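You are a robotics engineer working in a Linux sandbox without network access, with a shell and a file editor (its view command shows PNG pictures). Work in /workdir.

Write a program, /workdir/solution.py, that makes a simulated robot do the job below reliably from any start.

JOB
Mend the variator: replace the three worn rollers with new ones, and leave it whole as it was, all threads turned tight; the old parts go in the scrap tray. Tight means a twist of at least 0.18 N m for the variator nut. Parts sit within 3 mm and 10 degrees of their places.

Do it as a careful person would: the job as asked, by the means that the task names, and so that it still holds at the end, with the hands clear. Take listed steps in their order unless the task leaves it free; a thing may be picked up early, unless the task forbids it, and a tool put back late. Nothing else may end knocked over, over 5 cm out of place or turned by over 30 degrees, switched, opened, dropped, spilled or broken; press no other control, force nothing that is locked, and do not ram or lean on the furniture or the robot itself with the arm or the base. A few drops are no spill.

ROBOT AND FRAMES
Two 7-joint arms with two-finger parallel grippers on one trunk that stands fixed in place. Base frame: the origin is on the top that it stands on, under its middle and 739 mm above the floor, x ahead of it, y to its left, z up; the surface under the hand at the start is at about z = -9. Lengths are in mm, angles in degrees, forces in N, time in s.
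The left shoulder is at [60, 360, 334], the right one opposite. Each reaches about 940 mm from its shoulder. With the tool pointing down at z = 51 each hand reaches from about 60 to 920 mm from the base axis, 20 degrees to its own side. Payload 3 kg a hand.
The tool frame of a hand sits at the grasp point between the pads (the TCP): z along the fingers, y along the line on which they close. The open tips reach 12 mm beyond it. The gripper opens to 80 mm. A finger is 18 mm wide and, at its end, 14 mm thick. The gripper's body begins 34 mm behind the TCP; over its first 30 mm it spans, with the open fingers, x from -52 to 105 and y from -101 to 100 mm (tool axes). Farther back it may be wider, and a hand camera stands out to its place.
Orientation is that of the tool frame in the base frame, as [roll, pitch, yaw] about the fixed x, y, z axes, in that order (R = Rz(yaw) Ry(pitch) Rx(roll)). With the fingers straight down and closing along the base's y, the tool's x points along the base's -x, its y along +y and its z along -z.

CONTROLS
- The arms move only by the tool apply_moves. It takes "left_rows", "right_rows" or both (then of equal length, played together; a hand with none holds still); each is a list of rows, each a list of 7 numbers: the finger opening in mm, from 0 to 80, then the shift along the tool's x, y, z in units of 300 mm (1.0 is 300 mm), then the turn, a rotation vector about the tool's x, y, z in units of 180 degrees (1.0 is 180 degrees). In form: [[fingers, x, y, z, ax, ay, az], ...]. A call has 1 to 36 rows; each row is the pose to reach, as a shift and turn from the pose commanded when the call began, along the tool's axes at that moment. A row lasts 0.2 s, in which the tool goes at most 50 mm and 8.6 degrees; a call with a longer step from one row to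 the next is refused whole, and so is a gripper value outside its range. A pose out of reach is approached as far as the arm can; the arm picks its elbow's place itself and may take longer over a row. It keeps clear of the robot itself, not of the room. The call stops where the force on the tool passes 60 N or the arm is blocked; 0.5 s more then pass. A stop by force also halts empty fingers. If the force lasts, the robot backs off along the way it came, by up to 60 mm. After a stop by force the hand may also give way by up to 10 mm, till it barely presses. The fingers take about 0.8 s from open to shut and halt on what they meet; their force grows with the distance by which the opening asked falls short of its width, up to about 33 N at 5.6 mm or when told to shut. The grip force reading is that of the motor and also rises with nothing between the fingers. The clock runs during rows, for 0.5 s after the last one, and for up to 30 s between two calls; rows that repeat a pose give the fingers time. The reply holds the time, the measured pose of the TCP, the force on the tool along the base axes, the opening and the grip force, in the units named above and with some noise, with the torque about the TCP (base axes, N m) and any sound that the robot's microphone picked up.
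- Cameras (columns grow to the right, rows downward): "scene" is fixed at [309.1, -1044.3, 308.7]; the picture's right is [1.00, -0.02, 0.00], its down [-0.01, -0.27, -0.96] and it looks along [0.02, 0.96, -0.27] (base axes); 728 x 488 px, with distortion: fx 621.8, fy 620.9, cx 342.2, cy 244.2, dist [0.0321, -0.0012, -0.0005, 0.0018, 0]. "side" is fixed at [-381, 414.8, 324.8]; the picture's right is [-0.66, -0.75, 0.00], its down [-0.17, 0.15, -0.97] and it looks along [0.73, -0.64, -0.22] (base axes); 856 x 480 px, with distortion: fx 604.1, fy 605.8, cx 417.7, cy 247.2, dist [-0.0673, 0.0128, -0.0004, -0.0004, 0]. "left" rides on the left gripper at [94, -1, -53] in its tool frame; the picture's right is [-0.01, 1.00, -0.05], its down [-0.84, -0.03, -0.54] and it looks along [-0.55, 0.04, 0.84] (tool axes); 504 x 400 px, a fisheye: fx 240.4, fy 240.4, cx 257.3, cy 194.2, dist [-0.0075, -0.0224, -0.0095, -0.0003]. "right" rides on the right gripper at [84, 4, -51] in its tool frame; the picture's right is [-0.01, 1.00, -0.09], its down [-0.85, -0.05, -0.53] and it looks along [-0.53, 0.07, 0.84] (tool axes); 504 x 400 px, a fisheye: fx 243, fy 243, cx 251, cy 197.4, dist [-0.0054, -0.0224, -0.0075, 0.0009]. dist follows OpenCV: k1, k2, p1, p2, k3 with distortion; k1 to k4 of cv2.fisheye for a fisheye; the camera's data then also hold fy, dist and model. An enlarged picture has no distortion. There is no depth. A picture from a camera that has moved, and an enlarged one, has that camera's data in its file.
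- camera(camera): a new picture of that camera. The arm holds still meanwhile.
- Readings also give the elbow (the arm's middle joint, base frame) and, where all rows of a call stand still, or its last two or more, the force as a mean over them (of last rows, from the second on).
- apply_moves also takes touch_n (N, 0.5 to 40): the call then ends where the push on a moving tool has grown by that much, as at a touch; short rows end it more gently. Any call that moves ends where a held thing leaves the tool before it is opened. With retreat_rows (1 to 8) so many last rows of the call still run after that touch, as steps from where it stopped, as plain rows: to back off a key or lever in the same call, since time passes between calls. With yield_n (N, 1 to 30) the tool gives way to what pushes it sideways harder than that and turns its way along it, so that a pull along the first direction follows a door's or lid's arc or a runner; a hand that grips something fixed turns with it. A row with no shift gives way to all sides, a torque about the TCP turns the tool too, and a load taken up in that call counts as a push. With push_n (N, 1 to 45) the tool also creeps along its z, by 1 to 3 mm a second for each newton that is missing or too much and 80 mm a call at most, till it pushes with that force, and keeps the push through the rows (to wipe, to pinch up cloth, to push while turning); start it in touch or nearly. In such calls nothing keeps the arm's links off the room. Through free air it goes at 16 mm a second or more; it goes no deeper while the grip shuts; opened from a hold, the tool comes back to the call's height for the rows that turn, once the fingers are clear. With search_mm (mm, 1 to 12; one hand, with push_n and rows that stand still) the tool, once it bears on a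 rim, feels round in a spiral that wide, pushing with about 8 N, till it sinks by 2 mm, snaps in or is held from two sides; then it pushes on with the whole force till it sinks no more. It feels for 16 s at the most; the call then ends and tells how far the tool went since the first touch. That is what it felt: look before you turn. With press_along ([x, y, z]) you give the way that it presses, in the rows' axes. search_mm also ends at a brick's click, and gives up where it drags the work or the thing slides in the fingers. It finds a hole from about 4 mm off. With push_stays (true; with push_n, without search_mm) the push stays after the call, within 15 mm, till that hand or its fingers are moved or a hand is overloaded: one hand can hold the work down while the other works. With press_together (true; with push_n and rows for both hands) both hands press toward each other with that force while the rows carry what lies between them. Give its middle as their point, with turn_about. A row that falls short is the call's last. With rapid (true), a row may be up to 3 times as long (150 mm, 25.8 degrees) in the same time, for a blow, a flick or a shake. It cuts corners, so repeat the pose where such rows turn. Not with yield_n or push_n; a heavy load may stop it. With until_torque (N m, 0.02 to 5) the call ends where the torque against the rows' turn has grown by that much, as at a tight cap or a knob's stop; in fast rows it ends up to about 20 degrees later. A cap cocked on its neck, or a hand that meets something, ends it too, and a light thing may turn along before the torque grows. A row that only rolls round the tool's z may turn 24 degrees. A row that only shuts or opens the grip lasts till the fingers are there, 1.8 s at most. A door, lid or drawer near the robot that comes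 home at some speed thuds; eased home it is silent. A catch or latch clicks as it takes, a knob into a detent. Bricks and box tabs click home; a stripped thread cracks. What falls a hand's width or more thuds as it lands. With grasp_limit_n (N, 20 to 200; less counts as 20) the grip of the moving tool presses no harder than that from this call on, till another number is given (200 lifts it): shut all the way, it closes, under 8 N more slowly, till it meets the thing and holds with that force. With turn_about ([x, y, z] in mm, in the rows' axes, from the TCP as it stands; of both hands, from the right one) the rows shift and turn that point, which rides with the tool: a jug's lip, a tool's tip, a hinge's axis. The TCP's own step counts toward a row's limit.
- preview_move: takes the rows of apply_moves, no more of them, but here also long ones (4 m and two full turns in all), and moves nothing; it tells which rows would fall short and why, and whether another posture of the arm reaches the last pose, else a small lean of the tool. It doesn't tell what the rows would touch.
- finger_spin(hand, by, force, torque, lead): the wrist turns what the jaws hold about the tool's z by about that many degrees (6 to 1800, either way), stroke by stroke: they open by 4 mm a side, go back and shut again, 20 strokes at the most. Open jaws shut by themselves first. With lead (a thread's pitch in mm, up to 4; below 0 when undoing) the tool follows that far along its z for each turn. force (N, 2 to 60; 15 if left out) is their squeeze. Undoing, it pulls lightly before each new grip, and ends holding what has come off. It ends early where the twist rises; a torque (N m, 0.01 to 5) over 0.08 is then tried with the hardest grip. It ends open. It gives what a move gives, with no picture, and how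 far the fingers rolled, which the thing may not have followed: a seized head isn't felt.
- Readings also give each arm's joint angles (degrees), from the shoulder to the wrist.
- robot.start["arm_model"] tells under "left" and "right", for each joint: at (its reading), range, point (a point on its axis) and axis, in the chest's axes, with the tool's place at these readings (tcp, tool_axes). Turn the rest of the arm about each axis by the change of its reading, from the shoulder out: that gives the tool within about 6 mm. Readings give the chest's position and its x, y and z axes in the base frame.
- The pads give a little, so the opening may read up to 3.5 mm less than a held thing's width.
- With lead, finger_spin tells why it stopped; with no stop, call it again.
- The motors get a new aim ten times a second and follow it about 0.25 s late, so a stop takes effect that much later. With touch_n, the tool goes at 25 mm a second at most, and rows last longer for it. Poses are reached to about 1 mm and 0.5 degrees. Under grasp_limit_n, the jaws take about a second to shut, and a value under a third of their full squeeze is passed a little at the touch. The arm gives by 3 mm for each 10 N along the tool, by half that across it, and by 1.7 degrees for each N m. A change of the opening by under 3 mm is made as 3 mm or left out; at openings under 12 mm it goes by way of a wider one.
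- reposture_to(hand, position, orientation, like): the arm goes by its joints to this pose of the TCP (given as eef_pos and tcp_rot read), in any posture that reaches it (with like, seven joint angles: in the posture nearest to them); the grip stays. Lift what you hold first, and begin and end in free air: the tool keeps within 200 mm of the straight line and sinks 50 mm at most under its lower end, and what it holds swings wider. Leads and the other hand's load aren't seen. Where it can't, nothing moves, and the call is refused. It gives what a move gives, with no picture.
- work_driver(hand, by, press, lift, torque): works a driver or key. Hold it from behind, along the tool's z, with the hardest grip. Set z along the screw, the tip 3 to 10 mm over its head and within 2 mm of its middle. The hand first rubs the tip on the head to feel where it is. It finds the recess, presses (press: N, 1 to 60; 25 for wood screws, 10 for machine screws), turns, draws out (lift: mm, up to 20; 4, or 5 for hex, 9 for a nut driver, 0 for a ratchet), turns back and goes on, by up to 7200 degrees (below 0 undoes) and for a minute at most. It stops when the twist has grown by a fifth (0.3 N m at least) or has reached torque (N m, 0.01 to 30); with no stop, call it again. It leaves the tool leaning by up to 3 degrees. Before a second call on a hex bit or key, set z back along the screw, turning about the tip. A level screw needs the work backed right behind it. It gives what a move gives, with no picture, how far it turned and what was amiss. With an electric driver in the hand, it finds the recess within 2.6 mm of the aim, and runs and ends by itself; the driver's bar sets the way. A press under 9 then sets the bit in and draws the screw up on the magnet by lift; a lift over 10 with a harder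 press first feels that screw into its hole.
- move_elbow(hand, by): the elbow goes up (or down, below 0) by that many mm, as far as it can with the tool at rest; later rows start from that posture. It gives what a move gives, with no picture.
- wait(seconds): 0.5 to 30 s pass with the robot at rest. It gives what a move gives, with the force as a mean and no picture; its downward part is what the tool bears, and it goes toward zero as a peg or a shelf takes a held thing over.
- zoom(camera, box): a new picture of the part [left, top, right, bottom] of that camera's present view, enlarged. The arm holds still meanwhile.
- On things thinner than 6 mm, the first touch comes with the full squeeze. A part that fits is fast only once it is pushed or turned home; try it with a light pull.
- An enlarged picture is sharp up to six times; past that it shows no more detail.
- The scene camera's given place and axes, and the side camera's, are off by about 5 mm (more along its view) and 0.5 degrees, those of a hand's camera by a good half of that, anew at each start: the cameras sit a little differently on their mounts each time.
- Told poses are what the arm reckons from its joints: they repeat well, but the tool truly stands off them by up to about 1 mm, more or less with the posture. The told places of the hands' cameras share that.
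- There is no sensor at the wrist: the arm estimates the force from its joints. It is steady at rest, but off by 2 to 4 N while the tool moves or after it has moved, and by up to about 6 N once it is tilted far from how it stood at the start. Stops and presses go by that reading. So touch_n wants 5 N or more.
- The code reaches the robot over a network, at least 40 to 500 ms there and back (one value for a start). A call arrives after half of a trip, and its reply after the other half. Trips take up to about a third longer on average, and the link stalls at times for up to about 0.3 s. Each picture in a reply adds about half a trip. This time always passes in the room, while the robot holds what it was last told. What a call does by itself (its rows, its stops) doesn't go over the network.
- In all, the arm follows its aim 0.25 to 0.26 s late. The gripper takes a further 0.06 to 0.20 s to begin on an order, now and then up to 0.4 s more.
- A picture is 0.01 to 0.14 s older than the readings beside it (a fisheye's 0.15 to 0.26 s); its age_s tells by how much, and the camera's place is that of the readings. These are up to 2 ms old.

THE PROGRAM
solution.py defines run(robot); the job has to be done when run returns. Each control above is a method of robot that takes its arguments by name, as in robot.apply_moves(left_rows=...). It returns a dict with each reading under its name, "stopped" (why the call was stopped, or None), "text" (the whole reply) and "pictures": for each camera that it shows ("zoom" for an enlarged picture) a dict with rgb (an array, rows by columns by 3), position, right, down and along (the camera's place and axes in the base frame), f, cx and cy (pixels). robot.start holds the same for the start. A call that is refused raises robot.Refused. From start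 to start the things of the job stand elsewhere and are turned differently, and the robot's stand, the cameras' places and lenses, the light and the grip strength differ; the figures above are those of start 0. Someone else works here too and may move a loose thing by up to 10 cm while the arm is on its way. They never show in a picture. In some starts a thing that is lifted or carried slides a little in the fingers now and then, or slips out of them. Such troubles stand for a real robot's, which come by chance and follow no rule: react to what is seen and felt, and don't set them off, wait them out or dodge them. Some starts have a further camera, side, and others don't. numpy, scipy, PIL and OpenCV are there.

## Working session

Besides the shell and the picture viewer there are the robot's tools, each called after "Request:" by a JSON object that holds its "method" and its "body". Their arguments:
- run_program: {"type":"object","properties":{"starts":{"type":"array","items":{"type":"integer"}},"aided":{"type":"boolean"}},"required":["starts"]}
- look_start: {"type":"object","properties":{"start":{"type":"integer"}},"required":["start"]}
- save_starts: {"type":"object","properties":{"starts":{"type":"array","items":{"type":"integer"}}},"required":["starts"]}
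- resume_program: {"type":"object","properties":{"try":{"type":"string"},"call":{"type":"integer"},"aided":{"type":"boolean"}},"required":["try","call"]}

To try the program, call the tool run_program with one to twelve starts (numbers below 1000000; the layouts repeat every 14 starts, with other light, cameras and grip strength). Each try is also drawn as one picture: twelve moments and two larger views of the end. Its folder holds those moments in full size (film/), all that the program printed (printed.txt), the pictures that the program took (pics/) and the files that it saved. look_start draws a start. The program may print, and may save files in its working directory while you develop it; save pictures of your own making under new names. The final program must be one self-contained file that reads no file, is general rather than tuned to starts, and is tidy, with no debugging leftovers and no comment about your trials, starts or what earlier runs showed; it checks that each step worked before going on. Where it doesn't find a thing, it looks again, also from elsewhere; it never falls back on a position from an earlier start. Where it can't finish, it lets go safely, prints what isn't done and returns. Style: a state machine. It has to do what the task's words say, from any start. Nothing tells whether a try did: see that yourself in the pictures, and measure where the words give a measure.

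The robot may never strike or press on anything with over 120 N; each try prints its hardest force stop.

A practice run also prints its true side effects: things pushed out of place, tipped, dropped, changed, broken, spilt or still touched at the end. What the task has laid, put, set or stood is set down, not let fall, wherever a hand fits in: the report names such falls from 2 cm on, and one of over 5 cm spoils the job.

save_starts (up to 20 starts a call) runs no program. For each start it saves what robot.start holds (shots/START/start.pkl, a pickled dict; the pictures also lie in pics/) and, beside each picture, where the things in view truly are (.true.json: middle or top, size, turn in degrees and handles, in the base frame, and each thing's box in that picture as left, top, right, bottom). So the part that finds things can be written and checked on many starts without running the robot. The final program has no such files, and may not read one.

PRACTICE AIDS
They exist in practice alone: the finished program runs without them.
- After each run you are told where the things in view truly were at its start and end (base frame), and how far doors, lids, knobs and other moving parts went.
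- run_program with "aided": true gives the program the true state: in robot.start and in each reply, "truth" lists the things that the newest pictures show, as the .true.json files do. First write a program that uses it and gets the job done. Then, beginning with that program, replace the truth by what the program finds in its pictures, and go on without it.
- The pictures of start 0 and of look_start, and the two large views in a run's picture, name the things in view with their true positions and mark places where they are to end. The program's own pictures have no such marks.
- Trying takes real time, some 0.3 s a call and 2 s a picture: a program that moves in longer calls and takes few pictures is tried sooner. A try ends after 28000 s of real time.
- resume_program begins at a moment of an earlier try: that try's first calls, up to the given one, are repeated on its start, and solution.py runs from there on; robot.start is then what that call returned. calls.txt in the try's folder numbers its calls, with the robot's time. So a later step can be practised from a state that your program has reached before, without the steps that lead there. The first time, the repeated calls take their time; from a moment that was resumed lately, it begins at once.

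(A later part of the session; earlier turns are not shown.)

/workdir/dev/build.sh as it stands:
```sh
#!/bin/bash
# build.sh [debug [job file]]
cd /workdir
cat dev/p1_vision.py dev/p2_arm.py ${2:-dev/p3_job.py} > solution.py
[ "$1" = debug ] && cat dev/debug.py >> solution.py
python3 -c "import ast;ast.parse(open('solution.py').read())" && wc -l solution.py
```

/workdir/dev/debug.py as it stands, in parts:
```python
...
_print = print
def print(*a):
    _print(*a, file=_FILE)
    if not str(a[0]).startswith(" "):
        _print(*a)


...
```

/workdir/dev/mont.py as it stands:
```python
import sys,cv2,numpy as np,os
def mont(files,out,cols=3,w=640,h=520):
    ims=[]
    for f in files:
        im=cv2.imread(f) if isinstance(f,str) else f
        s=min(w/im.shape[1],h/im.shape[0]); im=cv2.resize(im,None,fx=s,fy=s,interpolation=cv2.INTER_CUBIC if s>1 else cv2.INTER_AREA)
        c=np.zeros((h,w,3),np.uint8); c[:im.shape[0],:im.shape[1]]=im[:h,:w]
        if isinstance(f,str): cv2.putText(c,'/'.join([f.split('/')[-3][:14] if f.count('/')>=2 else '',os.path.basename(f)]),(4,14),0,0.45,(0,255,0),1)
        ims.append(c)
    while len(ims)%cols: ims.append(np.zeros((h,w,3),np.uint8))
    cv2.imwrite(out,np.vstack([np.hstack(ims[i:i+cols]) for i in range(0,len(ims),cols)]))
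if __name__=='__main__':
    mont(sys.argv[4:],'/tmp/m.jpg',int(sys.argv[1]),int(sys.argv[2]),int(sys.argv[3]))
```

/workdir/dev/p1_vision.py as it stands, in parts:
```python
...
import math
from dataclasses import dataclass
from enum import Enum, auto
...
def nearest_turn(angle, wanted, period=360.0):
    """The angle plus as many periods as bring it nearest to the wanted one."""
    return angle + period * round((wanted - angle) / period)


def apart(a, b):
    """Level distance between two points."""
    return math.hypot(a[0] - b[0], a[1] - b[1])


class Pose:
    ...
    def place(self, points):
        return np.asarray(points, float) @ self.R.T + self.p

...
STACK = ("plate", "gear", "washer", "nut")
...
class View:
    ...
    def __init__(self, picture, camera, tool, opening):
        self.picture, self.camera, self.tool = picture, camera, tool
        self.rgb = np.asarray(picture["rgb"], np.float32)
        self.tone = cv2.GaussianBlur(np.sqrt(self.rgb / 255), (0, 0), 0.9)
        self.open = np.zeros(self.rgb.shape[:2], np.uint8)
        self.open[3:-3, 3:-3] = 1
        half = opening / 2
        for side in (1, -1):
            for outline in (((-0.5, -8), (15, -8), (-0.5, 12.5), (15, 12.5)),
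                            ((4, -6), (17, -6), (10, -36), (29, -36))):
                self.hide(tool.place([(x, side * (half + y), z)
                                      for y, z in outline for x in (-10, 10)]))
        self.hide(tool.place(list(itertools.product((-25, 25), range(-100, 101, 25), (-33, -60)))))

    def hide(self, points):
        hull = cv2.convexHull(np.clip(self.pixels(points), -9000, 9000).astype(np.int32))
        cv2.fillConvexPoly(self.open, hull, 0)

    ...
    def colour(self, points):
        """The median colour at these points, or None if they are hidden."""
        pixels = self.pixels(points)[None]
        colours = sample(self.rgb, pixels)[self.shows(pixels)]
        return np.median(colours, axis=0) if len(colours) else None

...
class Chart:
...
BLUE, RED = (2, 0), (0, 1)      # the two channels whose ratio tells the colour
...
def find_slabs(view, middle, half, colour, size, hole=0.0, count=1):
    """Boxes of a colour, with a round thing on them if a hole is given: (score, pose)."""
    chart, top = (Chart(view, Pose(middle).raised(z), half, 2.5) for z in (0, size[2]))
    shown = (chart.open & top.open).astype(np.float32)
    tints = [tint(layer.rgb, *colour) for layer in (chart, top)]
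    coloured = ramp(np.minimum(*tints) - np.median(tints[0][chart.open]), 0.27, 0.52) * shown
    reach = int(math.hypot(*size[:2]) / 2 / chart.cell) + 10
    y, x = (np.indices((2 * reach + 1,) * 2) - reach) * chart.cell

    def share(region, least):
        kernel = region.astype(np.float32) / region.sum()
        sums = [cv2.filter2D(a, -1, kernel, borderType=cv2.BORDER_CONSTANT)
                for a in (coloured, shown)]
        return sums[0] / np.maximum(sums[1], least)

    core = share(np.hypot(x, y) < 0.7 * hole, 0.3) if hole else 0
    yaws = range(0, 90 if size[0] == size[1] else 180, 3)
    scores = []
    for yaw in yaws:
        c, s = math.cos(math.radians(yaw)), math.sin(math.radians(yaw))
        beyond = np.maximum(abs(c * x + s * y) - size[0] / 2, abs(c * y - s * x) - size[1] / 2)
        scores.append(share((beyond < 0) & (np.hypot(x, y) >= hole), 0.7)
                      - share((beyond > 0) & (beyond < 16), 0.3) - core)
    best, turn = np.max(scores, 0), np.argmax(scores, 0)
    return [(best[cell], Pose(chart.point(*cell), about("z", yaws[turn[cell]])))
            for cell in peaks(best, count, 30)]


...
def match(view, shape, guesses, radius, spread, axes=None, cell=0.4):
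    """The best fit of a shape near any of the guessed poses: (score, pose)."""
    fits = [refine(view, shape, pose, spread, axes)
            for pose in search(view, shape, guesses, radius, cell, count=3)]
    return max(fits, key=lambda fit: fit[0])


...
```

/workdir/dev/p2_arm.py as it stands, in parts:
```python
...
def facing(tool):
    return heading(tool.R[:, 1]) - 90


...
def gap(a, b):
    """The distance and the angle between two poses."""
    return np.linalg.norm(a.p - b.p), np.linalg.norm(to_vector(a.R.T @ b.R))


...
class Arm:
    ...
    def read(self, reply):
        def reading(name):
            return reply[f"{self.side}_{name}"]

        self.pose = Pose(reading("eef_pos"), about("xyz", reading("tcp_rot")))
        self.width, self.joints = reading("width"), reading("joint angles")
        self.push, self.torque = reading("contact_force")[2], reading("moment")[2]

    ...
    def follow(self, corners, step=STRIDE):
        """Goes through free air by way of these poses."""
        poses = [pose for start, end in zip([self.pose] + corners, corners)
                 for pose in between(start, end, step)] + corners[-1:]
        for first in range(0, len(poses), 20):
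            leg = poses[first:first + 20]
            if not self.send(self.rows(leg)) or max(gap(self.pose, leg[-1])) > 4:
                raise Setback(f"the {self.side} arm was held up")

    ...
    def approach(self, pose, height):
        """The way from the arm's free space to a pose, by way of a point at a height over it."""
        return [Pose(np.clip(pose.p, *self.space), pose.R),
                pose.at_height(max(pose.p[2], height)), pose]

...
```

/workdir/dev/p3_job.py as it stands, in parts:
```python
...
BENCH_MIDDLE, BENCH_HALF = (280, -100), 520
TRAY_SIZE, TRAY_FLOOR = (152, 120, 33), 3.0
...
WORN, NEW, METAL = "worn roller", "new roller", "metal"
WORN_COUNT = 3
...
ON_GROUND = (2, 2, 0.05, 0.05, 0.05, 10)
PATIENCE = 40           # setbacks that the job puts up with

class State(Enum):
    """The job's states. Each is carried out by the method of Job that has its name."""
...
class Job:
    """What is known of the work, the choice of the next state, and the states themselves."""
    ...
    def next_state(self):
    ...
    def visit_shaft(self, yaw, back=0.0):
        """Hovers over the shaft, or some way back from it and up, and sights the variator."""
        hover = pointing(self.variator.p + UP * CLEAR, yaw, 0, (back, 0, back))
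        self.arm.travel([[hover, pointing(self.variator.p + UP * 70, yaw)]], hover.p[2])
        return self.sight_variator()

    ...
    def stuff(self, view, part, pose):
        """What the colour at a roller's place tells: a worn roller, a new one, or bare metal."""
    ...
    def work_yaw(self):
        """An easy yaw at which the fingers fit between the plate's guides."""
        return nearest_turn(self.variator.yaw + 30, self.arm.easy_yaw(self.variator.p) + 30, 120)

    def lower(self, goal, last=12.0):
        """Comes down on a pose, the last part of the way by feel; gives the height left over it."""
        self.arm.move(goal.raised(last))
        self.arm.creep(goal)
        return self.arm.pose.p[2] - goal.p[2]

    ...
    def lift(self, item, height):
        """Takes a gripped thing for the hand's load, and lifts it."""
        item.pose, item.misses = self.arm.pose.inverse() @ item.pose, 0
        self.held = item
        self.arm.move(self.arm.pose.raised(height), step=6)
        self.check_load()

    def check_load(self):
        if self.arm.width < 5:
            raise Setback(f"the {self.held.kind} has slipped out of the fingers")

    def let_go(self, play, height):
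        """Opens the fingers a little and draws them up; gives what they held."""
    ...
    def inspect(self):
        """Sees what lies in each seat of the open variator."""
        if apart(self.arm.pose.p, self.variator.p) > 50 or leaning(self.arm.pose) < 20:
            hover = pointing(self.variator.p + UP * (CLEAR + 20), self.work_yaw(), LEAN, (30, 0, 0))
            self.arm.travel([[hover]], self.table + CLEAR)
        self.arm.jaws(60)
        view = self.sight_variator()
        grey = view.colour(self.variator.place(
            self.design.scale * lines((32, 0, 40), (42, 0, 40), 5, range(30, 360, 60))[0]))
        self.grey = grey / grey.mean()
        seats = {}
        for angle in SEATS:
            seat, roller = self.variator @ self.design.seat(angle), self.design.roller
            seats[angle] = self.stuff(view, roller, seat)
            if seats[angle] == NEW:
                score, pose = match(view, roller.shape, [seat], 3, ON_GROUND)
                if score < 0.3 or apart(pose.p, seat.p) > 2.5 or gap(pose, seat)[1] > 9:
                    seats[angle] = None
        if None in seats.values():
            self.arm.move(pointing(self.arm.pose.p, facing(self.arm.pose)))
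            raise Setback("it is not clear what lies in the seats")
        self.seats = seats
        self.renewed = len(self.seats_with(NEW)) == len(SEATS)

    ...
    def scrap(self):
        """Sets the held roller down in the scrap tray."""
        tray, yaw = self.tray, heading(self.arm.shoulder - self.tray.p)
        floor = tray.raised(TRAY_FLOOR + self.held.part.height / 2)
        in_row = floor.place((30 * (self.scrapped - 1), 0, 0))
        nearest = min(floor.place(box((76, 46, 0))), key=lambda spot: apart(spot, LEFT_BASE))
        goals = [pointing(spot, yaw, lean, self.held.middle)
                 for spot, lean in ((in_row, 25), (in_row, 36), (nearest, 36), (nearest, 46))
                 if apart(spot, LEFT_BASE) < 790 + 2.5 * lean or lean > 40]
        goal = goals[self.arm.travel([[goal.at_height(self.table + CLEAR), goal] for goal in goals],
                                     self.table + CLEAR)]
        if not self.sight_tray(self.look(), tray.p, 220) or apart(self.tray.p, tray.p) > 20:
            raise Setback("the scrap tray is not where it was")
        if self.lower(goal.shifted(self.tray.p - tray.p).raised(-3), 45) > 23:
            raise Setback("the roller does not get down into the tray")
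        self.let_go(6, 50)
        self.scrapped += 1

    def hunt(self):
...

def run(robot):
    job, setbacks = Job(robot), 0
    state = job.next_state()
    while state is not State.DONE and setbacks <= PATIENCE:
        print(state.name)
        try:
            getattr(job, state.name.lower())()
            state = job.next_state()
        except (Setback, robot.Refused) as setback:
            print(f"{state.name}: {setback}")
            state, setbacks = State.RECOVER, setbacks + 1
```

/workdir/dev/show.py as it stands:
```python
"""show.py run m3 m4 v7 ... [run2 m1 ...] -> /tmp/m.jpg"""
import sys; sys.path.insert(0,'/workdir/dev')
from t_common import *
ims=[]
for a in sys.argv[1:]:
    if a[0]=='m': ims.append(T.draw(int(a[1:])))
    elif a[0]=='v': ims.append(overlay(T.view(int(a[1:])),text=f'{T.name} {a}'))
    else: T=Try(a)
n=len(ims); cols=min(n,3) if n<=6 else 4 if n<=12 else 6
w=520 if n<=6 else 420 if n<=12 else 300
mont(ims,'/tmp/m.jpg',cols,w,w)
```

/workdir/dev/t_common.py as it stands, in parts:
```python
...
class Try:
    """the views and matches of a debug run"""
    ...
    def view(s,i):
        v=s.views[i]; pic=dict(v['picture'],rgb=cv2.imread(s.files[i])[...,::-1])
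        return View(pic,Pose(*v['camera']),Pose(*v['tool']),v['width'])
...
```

Request:
{"method": "run_program", "body": {"starts": [1,12], "aided": true}}

```text
start 1: the program ran to its end; ended at 3304 s after 2085 calls; force stops 0; side effects: none; picture: runs/014_start1/film.png
truly, at the start (base frame, mm): variator pulley middle [376.0, -170.0, 39.0], turned -26.0 degrees; cream roller middle [191.0, 128.0, 11.0], turned -161.0 degrees; cream roller middle [196.0, 174.0, 11.0], turned -170.0 degrees; cream roller middle [208.0, 76.0, 11.0], turned -162.0 degrees; ramp plate middle [376.0, -170.0, 51.0], turned -26.0 degrees; starter gear middle [376.0, -170.0, 64.0], turned -26.0 degrees; thick washer middle [376.0, -170.0, 70.0], turned -26.0 degrees; variator nut middle [376.0, -170.0, 77.0], turned -26.0 degrees; worn roller middle [348.0, -156.0, 37.0], turned 154.0 degrees; scrap tray top [379.0, -419.0, -2.0], turned -98.0 degrees; variator leaflet middle [591.0, -102.0, 136.0], turned -80.0 degrees; scrap tray middle [379.0, -419.0, 12.0], turned -98.0 degrees; black rag middle [485.0, 193.0, 11.0], its own corners [[533.0, 243.0, 6.0], [490.0, 225.0, -6.0], [519.0, 206.0, 18.0], [533.0, 193.0, -6.0]], 23% lying open; red towel middle [636.0, -443.0, 14.0], its own corners [[649.0, -442.0, -5.0], [524.0, -407.0, -3.0], [615.0, -517.0, -2.0], [708.0, -443.0, -5.0]], 20% lying open; blue roller board middle [278.0, 119.0, 3.0], turned -72.0 degrees
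truly, at the end (base frame, mm): variator pulley middle [376.0, -170.0, 39.0], turned -26.0 degrees; cream roller middle [404.0, -183.0, 37.0], turned -27.0 degrees; cream roller middle [191.0, 128.0, 12.0], turned -161.0 degrees; cream roller middle [374.0, -139.0, 37.0], turned 94.0 degrees; cream roller middle [196.0, 174.0, 12.0], turned -170.0 degrees; cream roller middle [209.0, 76.0, 12.0], turned -162.0 degrees; cream roller middle [378.0, -200.0, 37.0], turned -86.0 degrees; ramp plate middle [253.0, -88.0, 2.0], turned 20.0 degrees; starter gear middle [345.0, 58.0, 6.0], turned 23.0 degrees; thick washer middle [319.0, -19.0, -4.0], turned 21.0 degrees; variator nut middle [389.0, -37.0, -2.0], turned -100.0 degrees; worn roller middle [315.0, -481.0, 7.0], turned -4.0 degrees; worn roller middle [337.0, -426.0, 8.0], turned 111.0 degrees; worn roller middle [382.0, -456.0, 8.0], turned 112.0 degrees; scrap tray top [375.0, -421.0, -2.0], turned -98.0 degrees; variator leaflet middle [591.0, -102.0, 136.0], turned -80.0 degrees
2. -457.   70.]
RECOVER
FETCH
FETCH: the left arm does not reach [ 382. -457.   70.]
RECOVER
FETCH
FETCH: the left arm does not reach [ 382. -457.   70.]
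RECOVER
FETCH
FETCH: the left arm does not reach [ 382. -457.   70.]
RECOVER
FETCH
FETCH: the left arm does not reach [ 382. -457.   70.]
RECOVER
FETCH
FETCH: the left arm does not reach [ 382. -457.   70.]
RECOVER
FETCH
FETCH: the left arm does not reach [ 382. -457.   70.]
RECOVER
FETCH
FETCH: the left arm does not reach [ 382. -457.   70.]
RECOVER
FETCH
FETCH: the left arm does not reach [ 382. -457.   70.]
RECOVER
FETCH
FETCH: the left arm does not reach [ 382. -457.   70.]
RECOVER
FETCH
FETCH: the left arm does not reach [ 382. -457.   70.]
RECOVER
FETCH
FETCH: the left arm does not reach [ 382. -457.   70.]
RECOVER
FETCH
FETCH: the left arm does not reach [ 382. -457.   70.]
RECOVER
FETCH
FETCH: the left arm does not reach [ 382. -457.   70.]
RECOVER
FETCH
FETCH: the left arm does not reach [ 382. -457.   70.]
RECOVER
FETCH
FETCH: the left arm does not reach [ 382. -457.   70.]
RECOVER
FETCH
FETCH: the left arm does not reach [ 382. -457.   70.]
RECOVER
FETCH
FETCH: the left arm does not reach [ 382. -457.   70.]
RECOVER
FETCH
FETCH: the left arm does not reach [ 382. -457.   70.]
RECOVER
FETCH
FETCH: the left arm does not reach [ 382. -457.   70.]
RECOVER
FETCH
FETCH: the left arm does not reach [ 382. -457.   70.]
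RECOVER
FETCH
FETCH: the left arm does not reach [ 382. -457.   70.]
RECOVER
FETCH
FETCH: the left arm does not reach [ 382. -457.   70.]
RECOVER
FETCH
FETCH: the left arm does not reach [ 382. -457.   70.]
RECOVER
FETCH
FETCH: the left arm does not reach [ 382. -457.   70.]
RECOVER
FETCH
FETCH: the left arm does not reach [ 382. -457.   70.]
RECOVER
FETCH
FETCH: the left arm does not reach [ 382. -457.   70.]
RECOVER
FETCH
FETCH: the left arm does not reach [ 382. -457.   70.]
RECOVER
FETCH
FETCH: the left arm does not reach [ 382. -457.   70.]
RECOVER
FETCH
FETCH: the left arm does not reach [ 382. -457.   70.]
RECOVER
FETCH
FETCH: the left arm does not reach [ 382. -457.   70.]
RECOVER
FETCH
FETCH: the left arm does not reach [ 382. -457.   70.]
RECOVER
FETCH
FETCH: the left arm does not reach [ 382. -457.   70.]
RECOVER
FETCH
FETCH: the left arm does not reach [ 382. -457.   70.]
RECOVER
FETCH
FETCH: the left arm does not reach [ 382. -457.   70.]
RECOVER
FETCH
FETCH: the left arm does not reach [ 382. -457.   70.]
RECOVER
FETCH
FETCH: the left arm does not reach [ 382. -457.   70.]

start 12: the program ran to its end; ended at 1199 s after 675 calls; force stops 0; side effects: va worn0 is still touched; picture: runs/014_start12/film.png
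truly, at the start (base frame, mm): variator pulley middle [280.0, -88.0, 42.0], turned -117.0 degrees; cream roller middle [240.0, 260.0, 16.0], turned 166.0 degrees; cream roller middle [229.0, 215.0, 16.0], turned -10.0 degrees; cream roller middle [251.0, 305.0, 16.0], turned 166.0 degrees; ramp plate middle [280.0, -88.0, 55.0], turned -117.0 degrees; starter gear middle [280.0, -88.0, 67.0], turned -117.0 degrees; thick washer middle [280.0, -88.0, 74.0], turned -117.0 degrees; variator nut middle [280.0, -88.0, 83.0], turned 170.0 degrees; scrap tray top [324.0, -326.0, 2.0], turned -64.0 degrees; variator leaflet middle [603.0, -18.0, 122.0], turned -94.0 degrees; black rag middle [544.0, 287.0, 15.0], its own corners [[600.0, 326.0, 10.0], [554.0, 317.0, -1.0], [579.0, 293.0, 22.0], [590.0, 277.0, -1.0]], 23% lying open; red towel middle [568.0, -367.0, 18.0], its own corners [[581.0, -369.0, -1.0], [465.0, -310.0, 1.0], [533.0, -436.0, 2.0], [638.0, -381.0, -1.0]], 20% lying open; blue roller board middle [310.0, 214.0, 7.0], turned -104.0 degrees; scrap tray middle [324.0, -326.0, 15.0], turned -64.0 degrees
truly, at the end (base frame, mm): variator pulley middle [280.0, -88.0, 42.0], turned -117.0 degrees; cream roller middle [266.0, -116.0, 41.0], turned -117.0 degrees; cream roller middle [296.0, -114.0, 41.0], turned -57.0 degrees; cream roller middle [240.0, 260.0, 16.0], turned 166.0 degrees; cream roller middle [229.0, 215.0, 16.0], turned -10.0 degrees; cream roller middle [263.0, -63.0, 41.0], turned 123.0 degrees; cream roller middle [251.0, 305.0, 16.0], turned 166.0 degrees; ramp plate middle [194.0, 58.0, 6.0], turned -106.0 degrees; starter gear middle [440.0, -162.0, 2.0], turned -52.0 degrees; thick washer middle [359.0, 3.0, 0.0], turned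 -148.0 degrees; variator nut middle [296.0, 43.0, 3.0], turned -160.0 degrees; worn roller middle [309.0, -298.0, 113.0], turned 111.0 degrees; worn roller middle [295.0, -343.0, 11.0], turned 113.0 degrees; worn roller middle [325.0, -329.0, 11.0], turned 111.0 degrees; scrap tray top [324.0, -327.0, 2.0], turned -65.0 degrees; scrap tray middle [324.0, -327.0, 15.0], turned -65.0 degrees
FIND_TRAY
SCRAP
SCRAP: the scrap tray is not where it was
RECOVER
FIND_TRAY
SCRAP
SCRAP: the scrap tray is not where it was
RECOVER
FIND_TRAY
SCRAP
SCRAP: the scrap tray is not where it was
RECOVER
FIND_TRAY
SCRAP
SCRAP: the scrap tray is not where it was
RECOVER
FIND_TRAY
SCRAP
SCRAP: the scrap tray is not where it was
RECOVER
FIND_TRAY
SCRAP
SCRAP: the scrap tray is not where it was
RECOVER
FIND_TRAY
SCRAP
SCRAP: the scrap tray is not where it was
RECOVER
FIND_TRAY
SCRAP
SCRAP: the scrap tray is not where it was
RECOVER
FIND_TRAY
SCRAP
SCRAP: the scrap tray is not where it was
RECOVER
FIND_TRAY
SCRAP
SCRAP: the scrap tray is not where it was
RECOVER
FIND_TRAY
SCRAP
SCRAP: the scrap tray is not where it was
RECOVER
FIND_TRAY
SCRAP
SCRAP: the scrap tray is not where it was
RECOVER
FIND_TRAY
SCRAP
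SCRAP: the scrap tray is not where it was
RECOVER
FIND_TRAY
SCRAP
SCRAP: the scrap tray is not where it was
RECOVER
FIND_TRAY
SCRAP
SCRAP: the scrap tray is not where it was
RECOVER
FIND_TRAY
SCRAP
SCRAP: the scrap tray is not where it was
RECOVER
FIND_TRAY
SCRAP
SCRAP: the scrap tray is not where it was
RECOVER
FIND_TRAY
SCRAP
SCRAP: the scrap tray is not where it was
RECOVER
FIND_TRAY
SCRAP
SCRAP: the scrap tray is not where it was
RECOVER
FIND_TRAY
SCRAP
SCRAP: the scrap tray is not where it was
RECOVER
FIND_TRAY
SCRAP
SCRAP: the scrap tray is not where it was
RECOVER
FIND_TRAY
SCRAP
SCRAP: the scrap tray is not where it was
RECOVER
FIND_TRAY
SCRAP
SCRAP: the scrap tray is not where it was
RECOVER
FIND_TRAY
SCRAP
SCRAP: the scrap tray is not where it was
RECOVER
FIND_TRAY
SCRAP
SCRAP: the scrap tray is not where it was
RECOVER
FIND_TRAY
SCRAP
SCRAP: the scrap tray is not where it was
RECOVER
FIND_TRAY
SCRAP
SCRAP: the scrap tray is not where it was
RECOVER
FIND_TRAY
SCRAP
SCRAP: the scrap tray is not where it was
RECOVER
FIND_TRAY
SCRAP
SCRAP: the scrap tray is not where it was
RECOVER
FIND_TRAY
SCRAP
SCRAP: the scrap tray is not where it was
RECOVER
FIND_TRAY
SCRAP
SCRAP: the scrap tray is not where it was
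RECOVER
FIND_TRAY
SCRAP
SCRAP: the scrap tray is not where it was
RECOVER
FIND_TRAY
SCRAP
SCRAP: the scrap tray is not where it was
RECOVER
FIND_TRAY
SCRAP
SCRAP: the scrap tray is not where it was
RECOVER
FIND_TRAY
SCRAP
SCRAP: the scrap tray is not where it was
RECOVER
FIND_TRAY
SCRAP
SCRAP: the scrap tray is not where it was
RECOVER
FIND_TRAY
SCRAP
SCRAP: the scrap tray is not where it was
RECOVER
FIND_TRAY
SCRAP
SCRAP: the scrap tray is not where it was
```

```bash
cd /workdir && python3 - <<'E'
s=open('dev/debug.py').read()
s=s.replace('''    if not str(a[0]).startswith(" "):
        _print(*a)
''','''    if str(a[0]).startswith(("Done", "Not done")):
        _print(*a)
''')
open('dev/debug.py','w').write(s)
E
cat > dev/lg.sh <<'E'
#!/bin/bash
# lg.sh RUN : states, setbacks and matches, compact
grep -v -E '^  #[0-9]+ (l|r) |preview' /workdir/runs/$1/log.txt | sed -E 's/ \([0-9.]+s\)//; s/ +/ /g; s/\[ /[/g; s/sight_//; s/score //' 
E
chmod +x dev/lg.sh; dev/lg.sh 014_start1 | head -90 | cut -c1-130
```

```text
MAKE_ROOM
SURVEY
 #6 v1 m0 find_blue<survey 0.88 at [380.8 -170.7 -25.1] off [3.3 -0.7 -20.1] yaw -26.2 tilt 0.1
 #7 v2 m1 find_blue<survey 0.98 at [278.9 129.1 -22.4] off [-1.1 9.1 -17.4] yaw -71.5 tilt 0.1
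MEASURE
 #10 v3 m2 measure<run 0.88 at [381.9 -166.4 -14.5] off [3.6 1.1 -9.5] yaw -26.1 tilt 0.3
 #13 v4 m3 measure<run 0.78 at [381.8 -166.7 -10.5] off [3.6 0.8 -5.5] yaw -26.1 tilt 0.2
 #16 v5 m4 measure<run 0.78 at [377.7 -175.2 -10.6] off [-0.6 -7.8 -5.6] yaw -26.1 tilt 0.1
 #19 v6 m5 measure<run 0.87 at [377.6 -174.1 -14. ] off [-0.7 -6.7 -9. ] yaw -26.2 tilt 0.6
 #22 v7 m6 measure<run 0.88 at [371. -168.6 -14.6] off [-7.3 -1.2 -9.6] yaw -26.2 tilt 0.2
 #25 v8 m7 measure<run 0.82 at [371.3 -168.3 -10.8] off [-7. -0.8 -5.8] yaw -26.2 tilt 0.2
 CAL [1.2 -2.3 -1.4] 0.9591 [376.7 -169.5 -1.5] -3.25
SURVEY
 #37 v10 m8 find_blue<survey 0.98 at [278.6 117.4 -3.3] off [1.1 -0.1 1.5] yaw 108.4 tilt 0.0
UNDO_NUT
 #42 v11 m9 variator<visit_shaft 0.79 at [376.8 -169.3 -4.7] off [0.1 0.2 0.1] yaw -26.3 tilt 0.1
 #43 v12 m10 on_shaft<top_part 0.73 at [376.8 -169.5 72.6] off [-0. -0.1 0. ] yaw -26.4 tilt 0.0
 #43 v12 m11 on_shaft<top_part 0.52 at [378. -170.6 74.6] off [1.2 -1.3 -0. ] yaw -28.2 tilt 0.0
 #43 v12 m12 on_shaft<top_part 0.39 at [379.1 -171.6 76.6] off [2.3 -2.3 -0. ] yaw -26.7 tilt 0.0
 #43 v12 m13 on_shaft<top_part 0.12 at [378.6 -170.4 78.6] off [1.8 -1.1 -0. ] yaw -36.2 tilt 0.0
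 #43 v12 m14 on_shaft<top_part 0.08 at [378.9 -170.6 80.6] off [2.1 -1.3 -0. ] yaw -15.4 tilt 0.0
 #43 v12 m15 on_shaft<top_part 0.09 at [376.5 -168.5 82.6] off [-0.3 0.8 -0. ] yaw -25.5 tilt 0.0
LAY_DOWN
 #102 v13 m16 lying<lay_down 0.99 at [390.1 -36.1 -5. ] off [-0. 0.2 -0. ] yaw -100.3 tilt 0.0
TAKE_OFF
 #105 v14 m17 variator<visit_shaft 0.81 at [376.5 -169.3 -4.4] off [-0.3 0. 0.4] yaw -26.2 tilt 0.0
 #106 v15 m18 on_shaft<top_part 0.69 at [376.3 -169.5 67.9] off [-0.1 -0.1 0. ] yaw -25.4 tilt 0.0
LAY_DOWN
 #118 v16 m19 lying<lay_down 0.81 at [320. -19.3 -6.3] off [-0.5 -0. 0. ] yaw 19.3 tilt 0.0
TAKE_OFF
 #121 v17 m20 variator<visit_shaft 0.82 at [377. -169.7 -4.4] off [0.5 -0.3 0.4] yaw -26.2 tilt 0.3
 #122 v18 m21 on_shaft<top_part 0.57 at [376.4 -169.9 59.7] off [-0.5 -0. 0. ] yaw -21.5 tilt 0.0
LAY_DOWN
 #134 v19 m22 lying<lay_down 0.74 at [345.9 58. 2.7] off [-0.5 0.2 0. ] yaw 27.5 tilt 0.0
TAKE_OFF
 #137 v20 m23 variator<visit_shaft 0.83 at [376.9 -169.4 -4.4] off [0. 0.4 0.4] yaw -26.3 tilt 0.2
 #138 v21 m24 on_shaft<top_part 0.75 at [376.7 -169.6 44.2] off [-0.1 0. 0.1] yaw -26.3 tilt 0.0
LAY_DOWN
 #150 v22 m25 lying<lay_down 0.85 at [254.2 -87.4 -5.6] off [-0. 0.5 0. ] yaw 20.2 tilt 0.0
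INSPECT
 #154 v23 m26 variator<inspect 0.81 at [376.5 -169.5 -4.6] off [-0.4 0.1 0.2] yaw -26.3 tilt 0.2
 stuff [255. 254.8 225.5] -0.01 0.03
 stuff [134.3 99.3 75.5] 0.28 0.18
 stuff [255. 254.9 254.5] -0.01 -0.08
 stuff [124.5 91.8 69.5] 0.28 0.18
 stuff [99.3 71.6 53.6] 0.3 0.19
 stuff [254.9 254.6 205.8] -0.01 0.12
 #154 v23 m27 inspect<run 0.85 at [378.4 -200.4 28.2] off [-0.1 -0.4 0. ] yaw -86.4 tilt 0.0
FIND_TRAY
 tray 0.82 [377.5 -425. -4.8] 81
EXTRACT
 #162 v25 m28 variator<visit_seat 0.81 at [377.2 -169.5 -4.8] off [0.7 0.1 -0. ] yaw -26.3 tilt 0.3
SCRAP
 tray 0.59 [375. -445. -4.8] 0
SCRAP: the scrap tray is not where it was
RECOVER
SCRAP
 tray 0.68 [375. -437.5 -4.8] 174
SCRAP: the left arm was held up
RECOVER
EXTRACT
 #186 v28 m29 variator<visit_seat 0.77 at [376.5 -169. -4.9] off [-0.7 0.5 -0.1] yaw -26.3 tilt 0.1
SCRAP
 tray 0.55 [365. -457.5 -4.8] 0
SCRAP: the scrap tray is not where it was
RECOVER
SCRAP
 tray 0.73 [377.5 -442.5 -4.8] 0
EXTRACT
 #206 v31 m30 variator<visit_seat 0.79 at [376.6 -169.6 -4.9] off [0.1 -0.6 -0.1] yaw -26.3 tilt 0.1
SCRAP
 tray 0.58 [377.5 -445. -4.8] 0
HUNT
 #225 v34 m31 lying<hunt 0.75 at [382.4 -458.7 -4.8] off [1.7 -5.4 -0. ] yaw -67.5 tilt 0.0
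 stuff [131.2 92.8 69.9] 0.32 0.19
FETCH
 #240 reposture_to REFUSED it found no way there; nothing moved
 #255 reposture_to REFUSED it found no way there; nothing moved
 #270 reposture_to REFUSED it found no way there; nothing moved
FETCH: the left arm does not reach [382. -457. 70.]
RECOVER
FETCH
 #289 reposture_to REFUSED it found no way there; nothing moved
 #304 reposture_to REFUSED it found no way there; nothing moved
 #319 reposture_to REFUSED it found no way there; nothing moved
FETCH: the left arm does not reach [382. -457. 70.]
RECOVER
FETCH
 #338 reposture_to REFUSED it found no way there; nothing moved
 #353 reposture_to REFUSED it found no way there; nothing moved
```

```bash
cd /workdir && dev/lg.sh 014_start12 | grep -E "tray|CAL|stuff|: " | head -20;  awk '/^SCRAP/{n++} n==1' runs/014_start1/log.txt | head -16 | cut -c1-190; grep -c . runs/014_start12/log.txt; python3 -c "
import pickle
for r in ('014_start1','014_start12'):
    d=pickle.load(open(f'/workdir/runs/{r}/percept.pkl','rb'))
    print([(i,v['call']) for i,v in enumerate(d['views']) if v['picture'].get('model')=='fisheye'][:8])"
```

```text
 CAL [-1.8 -0.2 2.6] 0.9479 [279.9 -88.2 0.5] -0.85
 stuff [255. 247.3 217.6] -0.1 0.07
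 stuff [254.8 250.3 222.4] -0.11 0.06
 stuff [131.8 83.9 64.5] 0.31 0.19
 stuff [135.1 86.7 67. ] 0.3 0.19
 stuff [255. 254.6 237.2] -0.13 0.01
 stuff [112. 71.7 55.8] 0.3 0.18
 tray 0.9 [322.5 -325. -0.4] 117
 tray 0.67 [340. -335. -0.4] 24
SCRAP: the scrap tray is not where it was
 tray 0.68 [327.5 -332.5 -0.4] 114
 tray 0.64 [325. -327.5 -0.4] 117
 tray 0.44 [310. -295. -0.4] 114
SCRAP: the scrap tray is not where it was
 tray 0.85 [325. -327.5 -0.4] 117
 tray 0.44 [310. -295. -0.4] 114
SCRAP: the scrap tray is not where it was
 tray 0.85 [325. -327.5 -0.4] 117
 tray 0.44 [310. -297.5 -0.4] 114
SCRAP: the scrap tray is not where it was
SCRAP
  #168 l apply6 t288.8 [ 369.7 -153.2  189.6] y33.5 l27.9 w12.6 F[0.8 1.6 1.4] Mz0.1 J[34, 22, 20, 114, 27, 50, 68]   
  #169 l repos0 t296.2 [ 369.6 -160.   190.1] y112.3 l36.2 w12.6 F[1.3 1.2 0.4] Mz-0.02 J[34, 18, 19, 135, -32, -9, -164]   
  #171 l apply12 t299.4 [ 372.  -453.2  128.9] y111.8 l35.9 w12.6 F[0.7 1.8 1.1] Mz0.04 J[60, 64, 13, 62, -24, 20, -166]   
  tray 0.59 [ 375.  -445.    -4.8] 0
761
[(0, 5), (9, 36), (24, 157), (26, 172), (27, 177), (29, 194), (30, 199), (32, 214)]
[(0, 5), (9, 36), (24, 153), (26, 168), (27, 173), (29, 192), (31, 207), (32, 214)]
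```

```bash
cd /workdir && python3 dev/show.py 014_start1 v23 v31 v26 v32 014_start12 v23 v26 v29 v31; grep -E "^  #(17[5-9]|18[0-3]) " runs/014_start1/log.txt | cut -c1-210
```

```text
  #176 l apply5 t304.0 [ 345.8 -444.1  130.2] y111.3 l35.9 w12.6 F[-0.6  0.4 -0.1] Mz-0.06 J[62, 60, 11, 70, -26, 16, -162]   
  #178 l apply6 t306.4 [ 344.9 -437.2   68.6] y111.3 l35.9 w12.6 F[0.  1.  2.2] Mz-0.01 J[63, 66, 9, 68, -28, 12, -160]   
  #179 l apply31 t313.4 [ 345.3 -437.2   27. ] y111.3 l36.3 w12.6 F[0.2 2.3 7.7] Mz0.06 J[63, 72, 9, 63, -28, 10, -160] {'touch_n': 7.0}  
  #180 l apply2 t315.0 [ 345.1 -436.9   26.8] y111.3 l36.3 w19.5 F[-0.7  0.7  1.4] Mz0.1 J[63, 72, 9, 63, -28, 10, -160]   
  #181 l apply5 t316.9 [ 345.1 -436.7   72.8] y111.3 l36.3 w19.5 F[1.6 2.6 1.1] Mz-0.15 J[62, 65, 10, 68, -29, 12, -159]   
  #182 l apply2 t318.0 [ 345.1 -436.7   73.2] y111.3 l36.3 w19.5 F[-0.1  1.1  0. ] Mz-0.03 J[62, 65, 10, 68, -29, 12, -159]   
  #183 l apply11 t320.8 [ 344.7 -437.1  130. ] y111.3 l36.3 w19.5 F[-1.5  0.5  0.3] Mz0.07 J[60, 58, 13, 73, -29, 15, -160]   
```

View /tmp/m.jpg

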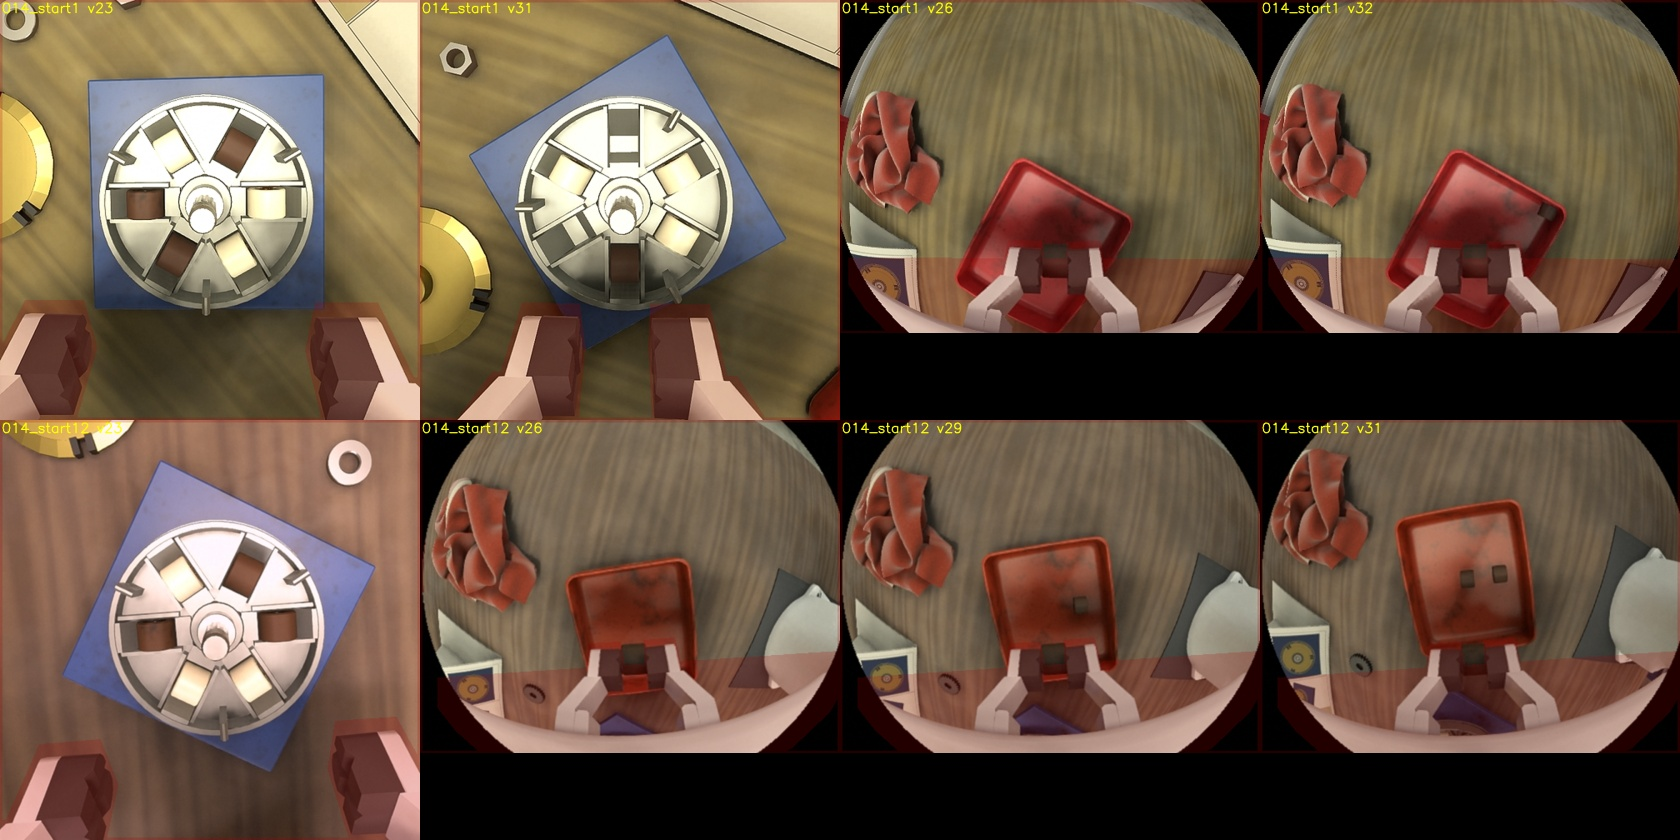

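```bash
cd /workdir && python3 - <<'E'
p='dev/p1_vision.py'; s=open(p).read()
s=s.replace('''        self.hide(tool.place(list(itertools.product((-25, 25), range(-100, 101, 25), (-33, -60)))))
''','''        for y in range(-100, 100, 25):
            self.hide(tool.place(list(itertools.product((-25, 25), (y, y + 25), (-33, -60)))))
''')
s=s.replace('''        scores.append(share((beyond < 0) & (np.hypot(x, y) >= hole), 0.7)
                      - share((beyond > 0) & (beyond < 16), 0.3) - core)''','''        scores.append(share((abs(beyond + 10) < 10) & (np.hypot(x, y) >= hole), 0.7)
                      - share(abs(beyond - 8) < 8, 0.3) - core)''')
open(p,'w').write(s)
p='dev/p2_arm.py'; s=open(p).read()
s=s.replace("max(gap(self.pose, leg[-1])) > 4:","max(gap(self.pose, leg[-1])) > 7:")
open(p,'w').write(s)
p='dev/p3_job.py'; s=open(p).read()
a=s.index('        if apart(self.arm.pose.p, self.variator.p) > 50 or leaning'); b=s.index('        grey = view.colour(')
s=s[:a]+'''        view = self.visit_shaft(nearest_turn(self.work_yaw(), facing(self.arm.pose), 60))
'''+s[b:]
a=s.index('            seats[angle] = self.stuff(view, roller, seat)'); b=s.index('        self.seats = seats')
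s=s[:a]+'''            kind = self.stuff(view, roller, seat)
            score, pose = match(view, roller.shape, [seat], 3, ON_GROUND)
            seats[angle] = WORN if kind == WORN else NEW if score > 0.5 else METAL
'''+s[b:]
s=s.replace('''        self.let_go(6, 50)
        self.scrapped += 1
''','''        self.check_load()
        self.scrapped += 1
        self.let_go(6, 50)
''')
s=s.replace("PATIENCE = 40           # setbacks that the job puts up with","PATIENCE = 4            # how often the job puts up with the same setback")
s=s[:s.index('def run(robot)')].rstrip()+'''

    def undone(self):
        """What is still to do."""
        steps = {"the worn rollers are not all in the scrap tray": self.scrapped >= WORN_COUNT,
                 "the new rollers are not all in their seats": self.renewed,
                 f"not back on the shaft: {', '.join(STACK[self.level:])}": self.level == len(STACK),
                 "the nut is not tightened": self.tight}
        return [step for step, done in steps.items() if not done]

    def leave(self):
        """Takes the hand clear, after laying down what it may still hold."""
        for step in (self.recover, self.lay_down, self.recover, self.lay_down, self.withdraw):
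            try:
                if self.held or step != self.lay_down:
                    step()
            except (Setback, self.arm.robot.Refused) as setback:
                print(f"LEAVE: {setback}")

    def withdraw(self):
        self.arm.follow(self.arm.approach(self.arm.pose, self.arm.headroom)[1::-1])


def run(robot):
    job, setbacks = Job(robot), Counter()
    state = job.next_state()
    for _ in range(120):
        if state is State.DONE or max(setbacks.values(), default=0) > PATIENCE:
            break
        print(state.name)
        try:
            getattr(job, state.name.lower())()
            state = job.next_state()
        except (Setback, robot.Refused) as setback:
            print(f"{state.name}: {setback}")
            setbacks[state, str(setback)] += 1
            state = State.RECOVER
    job.leave()
    print(f"Not done: {'; '.join(job.undone())}." if job.undone() else "Done: the variator is mended.")
'''
open(p,'w').write(s)
p='dev/p1_vision.py'; s=open(p).read()
s=s.replace("from dataclasses","from collections import Counter\nfrom dataclasses")
open(p,'w').write(s)
E
cat > /tmp/t3.py <<'E'
import sys; sys.path.insert(0,'/workdir/dev')
from t_common import *
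for r,vs in (('014_start1',(0,26,27,29,32)),('014_start12',(0,26,29,31)))+tuple((f'011_start{n}',(0,)) for n in (2,6,7,10,11)):
    T=Try(r)
    for i in vs:
        v=T.view(i); o=f'{r} {i}'
        for col,size,hole in ((RED,TRAY_SIZE,0),(BLUE,(145,145,11),62),(BLUE,(213,222,8),0))[:1 if i else 3]:
            f=find_slabs(v,(350,-400,-3) if i else (*BENCH_MIDDLE,-3),300 if i else BENCH_HALF,col,size,hole,2)
            o+=f' | {f[0][0]:.2f} {f[0][1].p[:2]} {f[0][1].yaw:.0f} next {f[1][0]:.2f}'
        print(o)
E
python3 /tmp/t3.py; dev/build.sh debug
```

```text
014_start1 0 | 0.82 [ 380. -420.] 84 next 0.24 | 0.72 [ 377.5 -170. ] 63 next 0.35 | 0.79 [277.5 122.5] 108 next 0.35
014_start1 26 | 0.73 [ 385.  -422.5] 81 next 0.43
014_start1 27 | 0.56 [ 385.  -422.5] 81 next 0.42
014_start1 29 | 0.64 [ 375.  -422.5] 81 next 0.45
014_start1 32 | 0.60 [ 380.  -422.5] 81 next 0.44
014_start12 0 | 0.85 [ 327.5 -330. ] 114 next 0.26 | 0.68 [280.  -87.5] 63 next 0.19 | 0.77 [312.5 220. ] 75 next 0.34
014_start12 26 | 0.68 [ 322.5 -325. ] 117 next 0.35
014_start12 29 | 0.54 [ 322.5 -327.5] 117 next 0.35
014_start12 31 | 0.46 [ 325. -330.] 114 next 0.34
011_start2 0 | 0.83 [ 377.5 -487.5] 87 next 0.39 | 0.46 [ 302.5 -275. ] 39 next 0.35 | 0.58 [330.  35.] 6 next 0.45
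011_start6 0 | 0.90 [ 385.  -322.5] 96 next 0.28 | 0.77 [ 220.  -147.5] 57 next 0.22 | 0.86 [335.  197.5] 96 next 0.37
011_start7 0 | 0.91 [ 410.  -447.5] 90 next 0.27 | 0.63 [ 220. -250.] 18 next 0.27 | 0.71 [287.5 145. ] 96 next 0.33
011_start10 0 | 0.87 [ 397.5 -435. ] 126 next 0.27 | 0.70 [ 360. -175.] 0 next 0.23 | 0.77 [235.  75.] 108 next 0.54
011_start11 0 | 0.83 [ 355. -350.] 90 next 0.29 | 0.76 [ 155. -135.] 0 next 0.29 | 0.84 [297.5 165. ] 96 next 0.36
1563 solution.py
```

```bash
cd /workdir && sed -i 's/np.median(tints\[0\]\[chart.open\]), 0.27, 0.52)/np.percentile(tints[0][chart.open], 40), 0.17, 0.4)/' dev/p1_vision.py && python3 /tmp/t3.py; dev/build.sh debug
```

```text
014_start1 0 | 0.74 [ 380. -420.] 84 next 0.22 | 0.68 [ 377.5 -167.5] 63 next 0.19 | 0.85 [280. 120.] 108 next 0.54
014_start1 26 | 0.81 [ 385.  -422.5] 81 next 0.53
014_start1 27 | 0.68 [ 385.  -422.5] 81 next 0.52
014_start1 29 | 0.71 [ 377.5 -422.5] 78 next 0.53
014_start1 32 | 0.72 [ 380.  -422.5] 81 next 0.53
014_start12 0 | 0.86 [ 327.5 -330. ] 114 next 0.24 | 0.73 [282.5 -87.5] 63 next 0.21 | 0.85 [312.5 220. ] 75 next 0.35
014_start12 26 | 0.81 [ 322.5 -325. ] 117 next 0.44
014_start12 29 | 0.72 [ 325. -325.] 117 next 0.44
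014_start12 31 | 0.63 [ 325.  -327.5] 114 next 0.45
011_start2 0 | 0.86 [ 380.  -487.5] 87 next 0.46 | 0.59 [ 305. -270.] 39 next 0.25 | 0.74 [327.5  47.5] 96 next 0.58
011_start6 0 | 0.77 [ 387.5 -322.5] 93 next 0.29 | 0.77 [ 220.  -147.5] 57 next 0.23 | 0.85 [335.  197.5] 96 next 0.36
011_start7 0 | 0.79 [ 410.  -447.5] 90 next 0.30 | 0.68 [ 220.  -247.5] 18 next 0.29 | 0.80 [290.  142.5] 96 next 0.33
011_start10 0 | 0.83 [ 397.5 -435. ] 126 next 0.29 | 0.57 [ 360. -175.] 0 next 0.18 | 0.84 [235.  75.] 105 next 0.55
011_start11 0 | 0.77 [ 355.  -347.5] 90 next 0.30 | 0.73 [ 157.5 -135. ] 3 next 0.21 | 0.90 [297.5 165. ] 96 next 0.48
1563 solution.py
```

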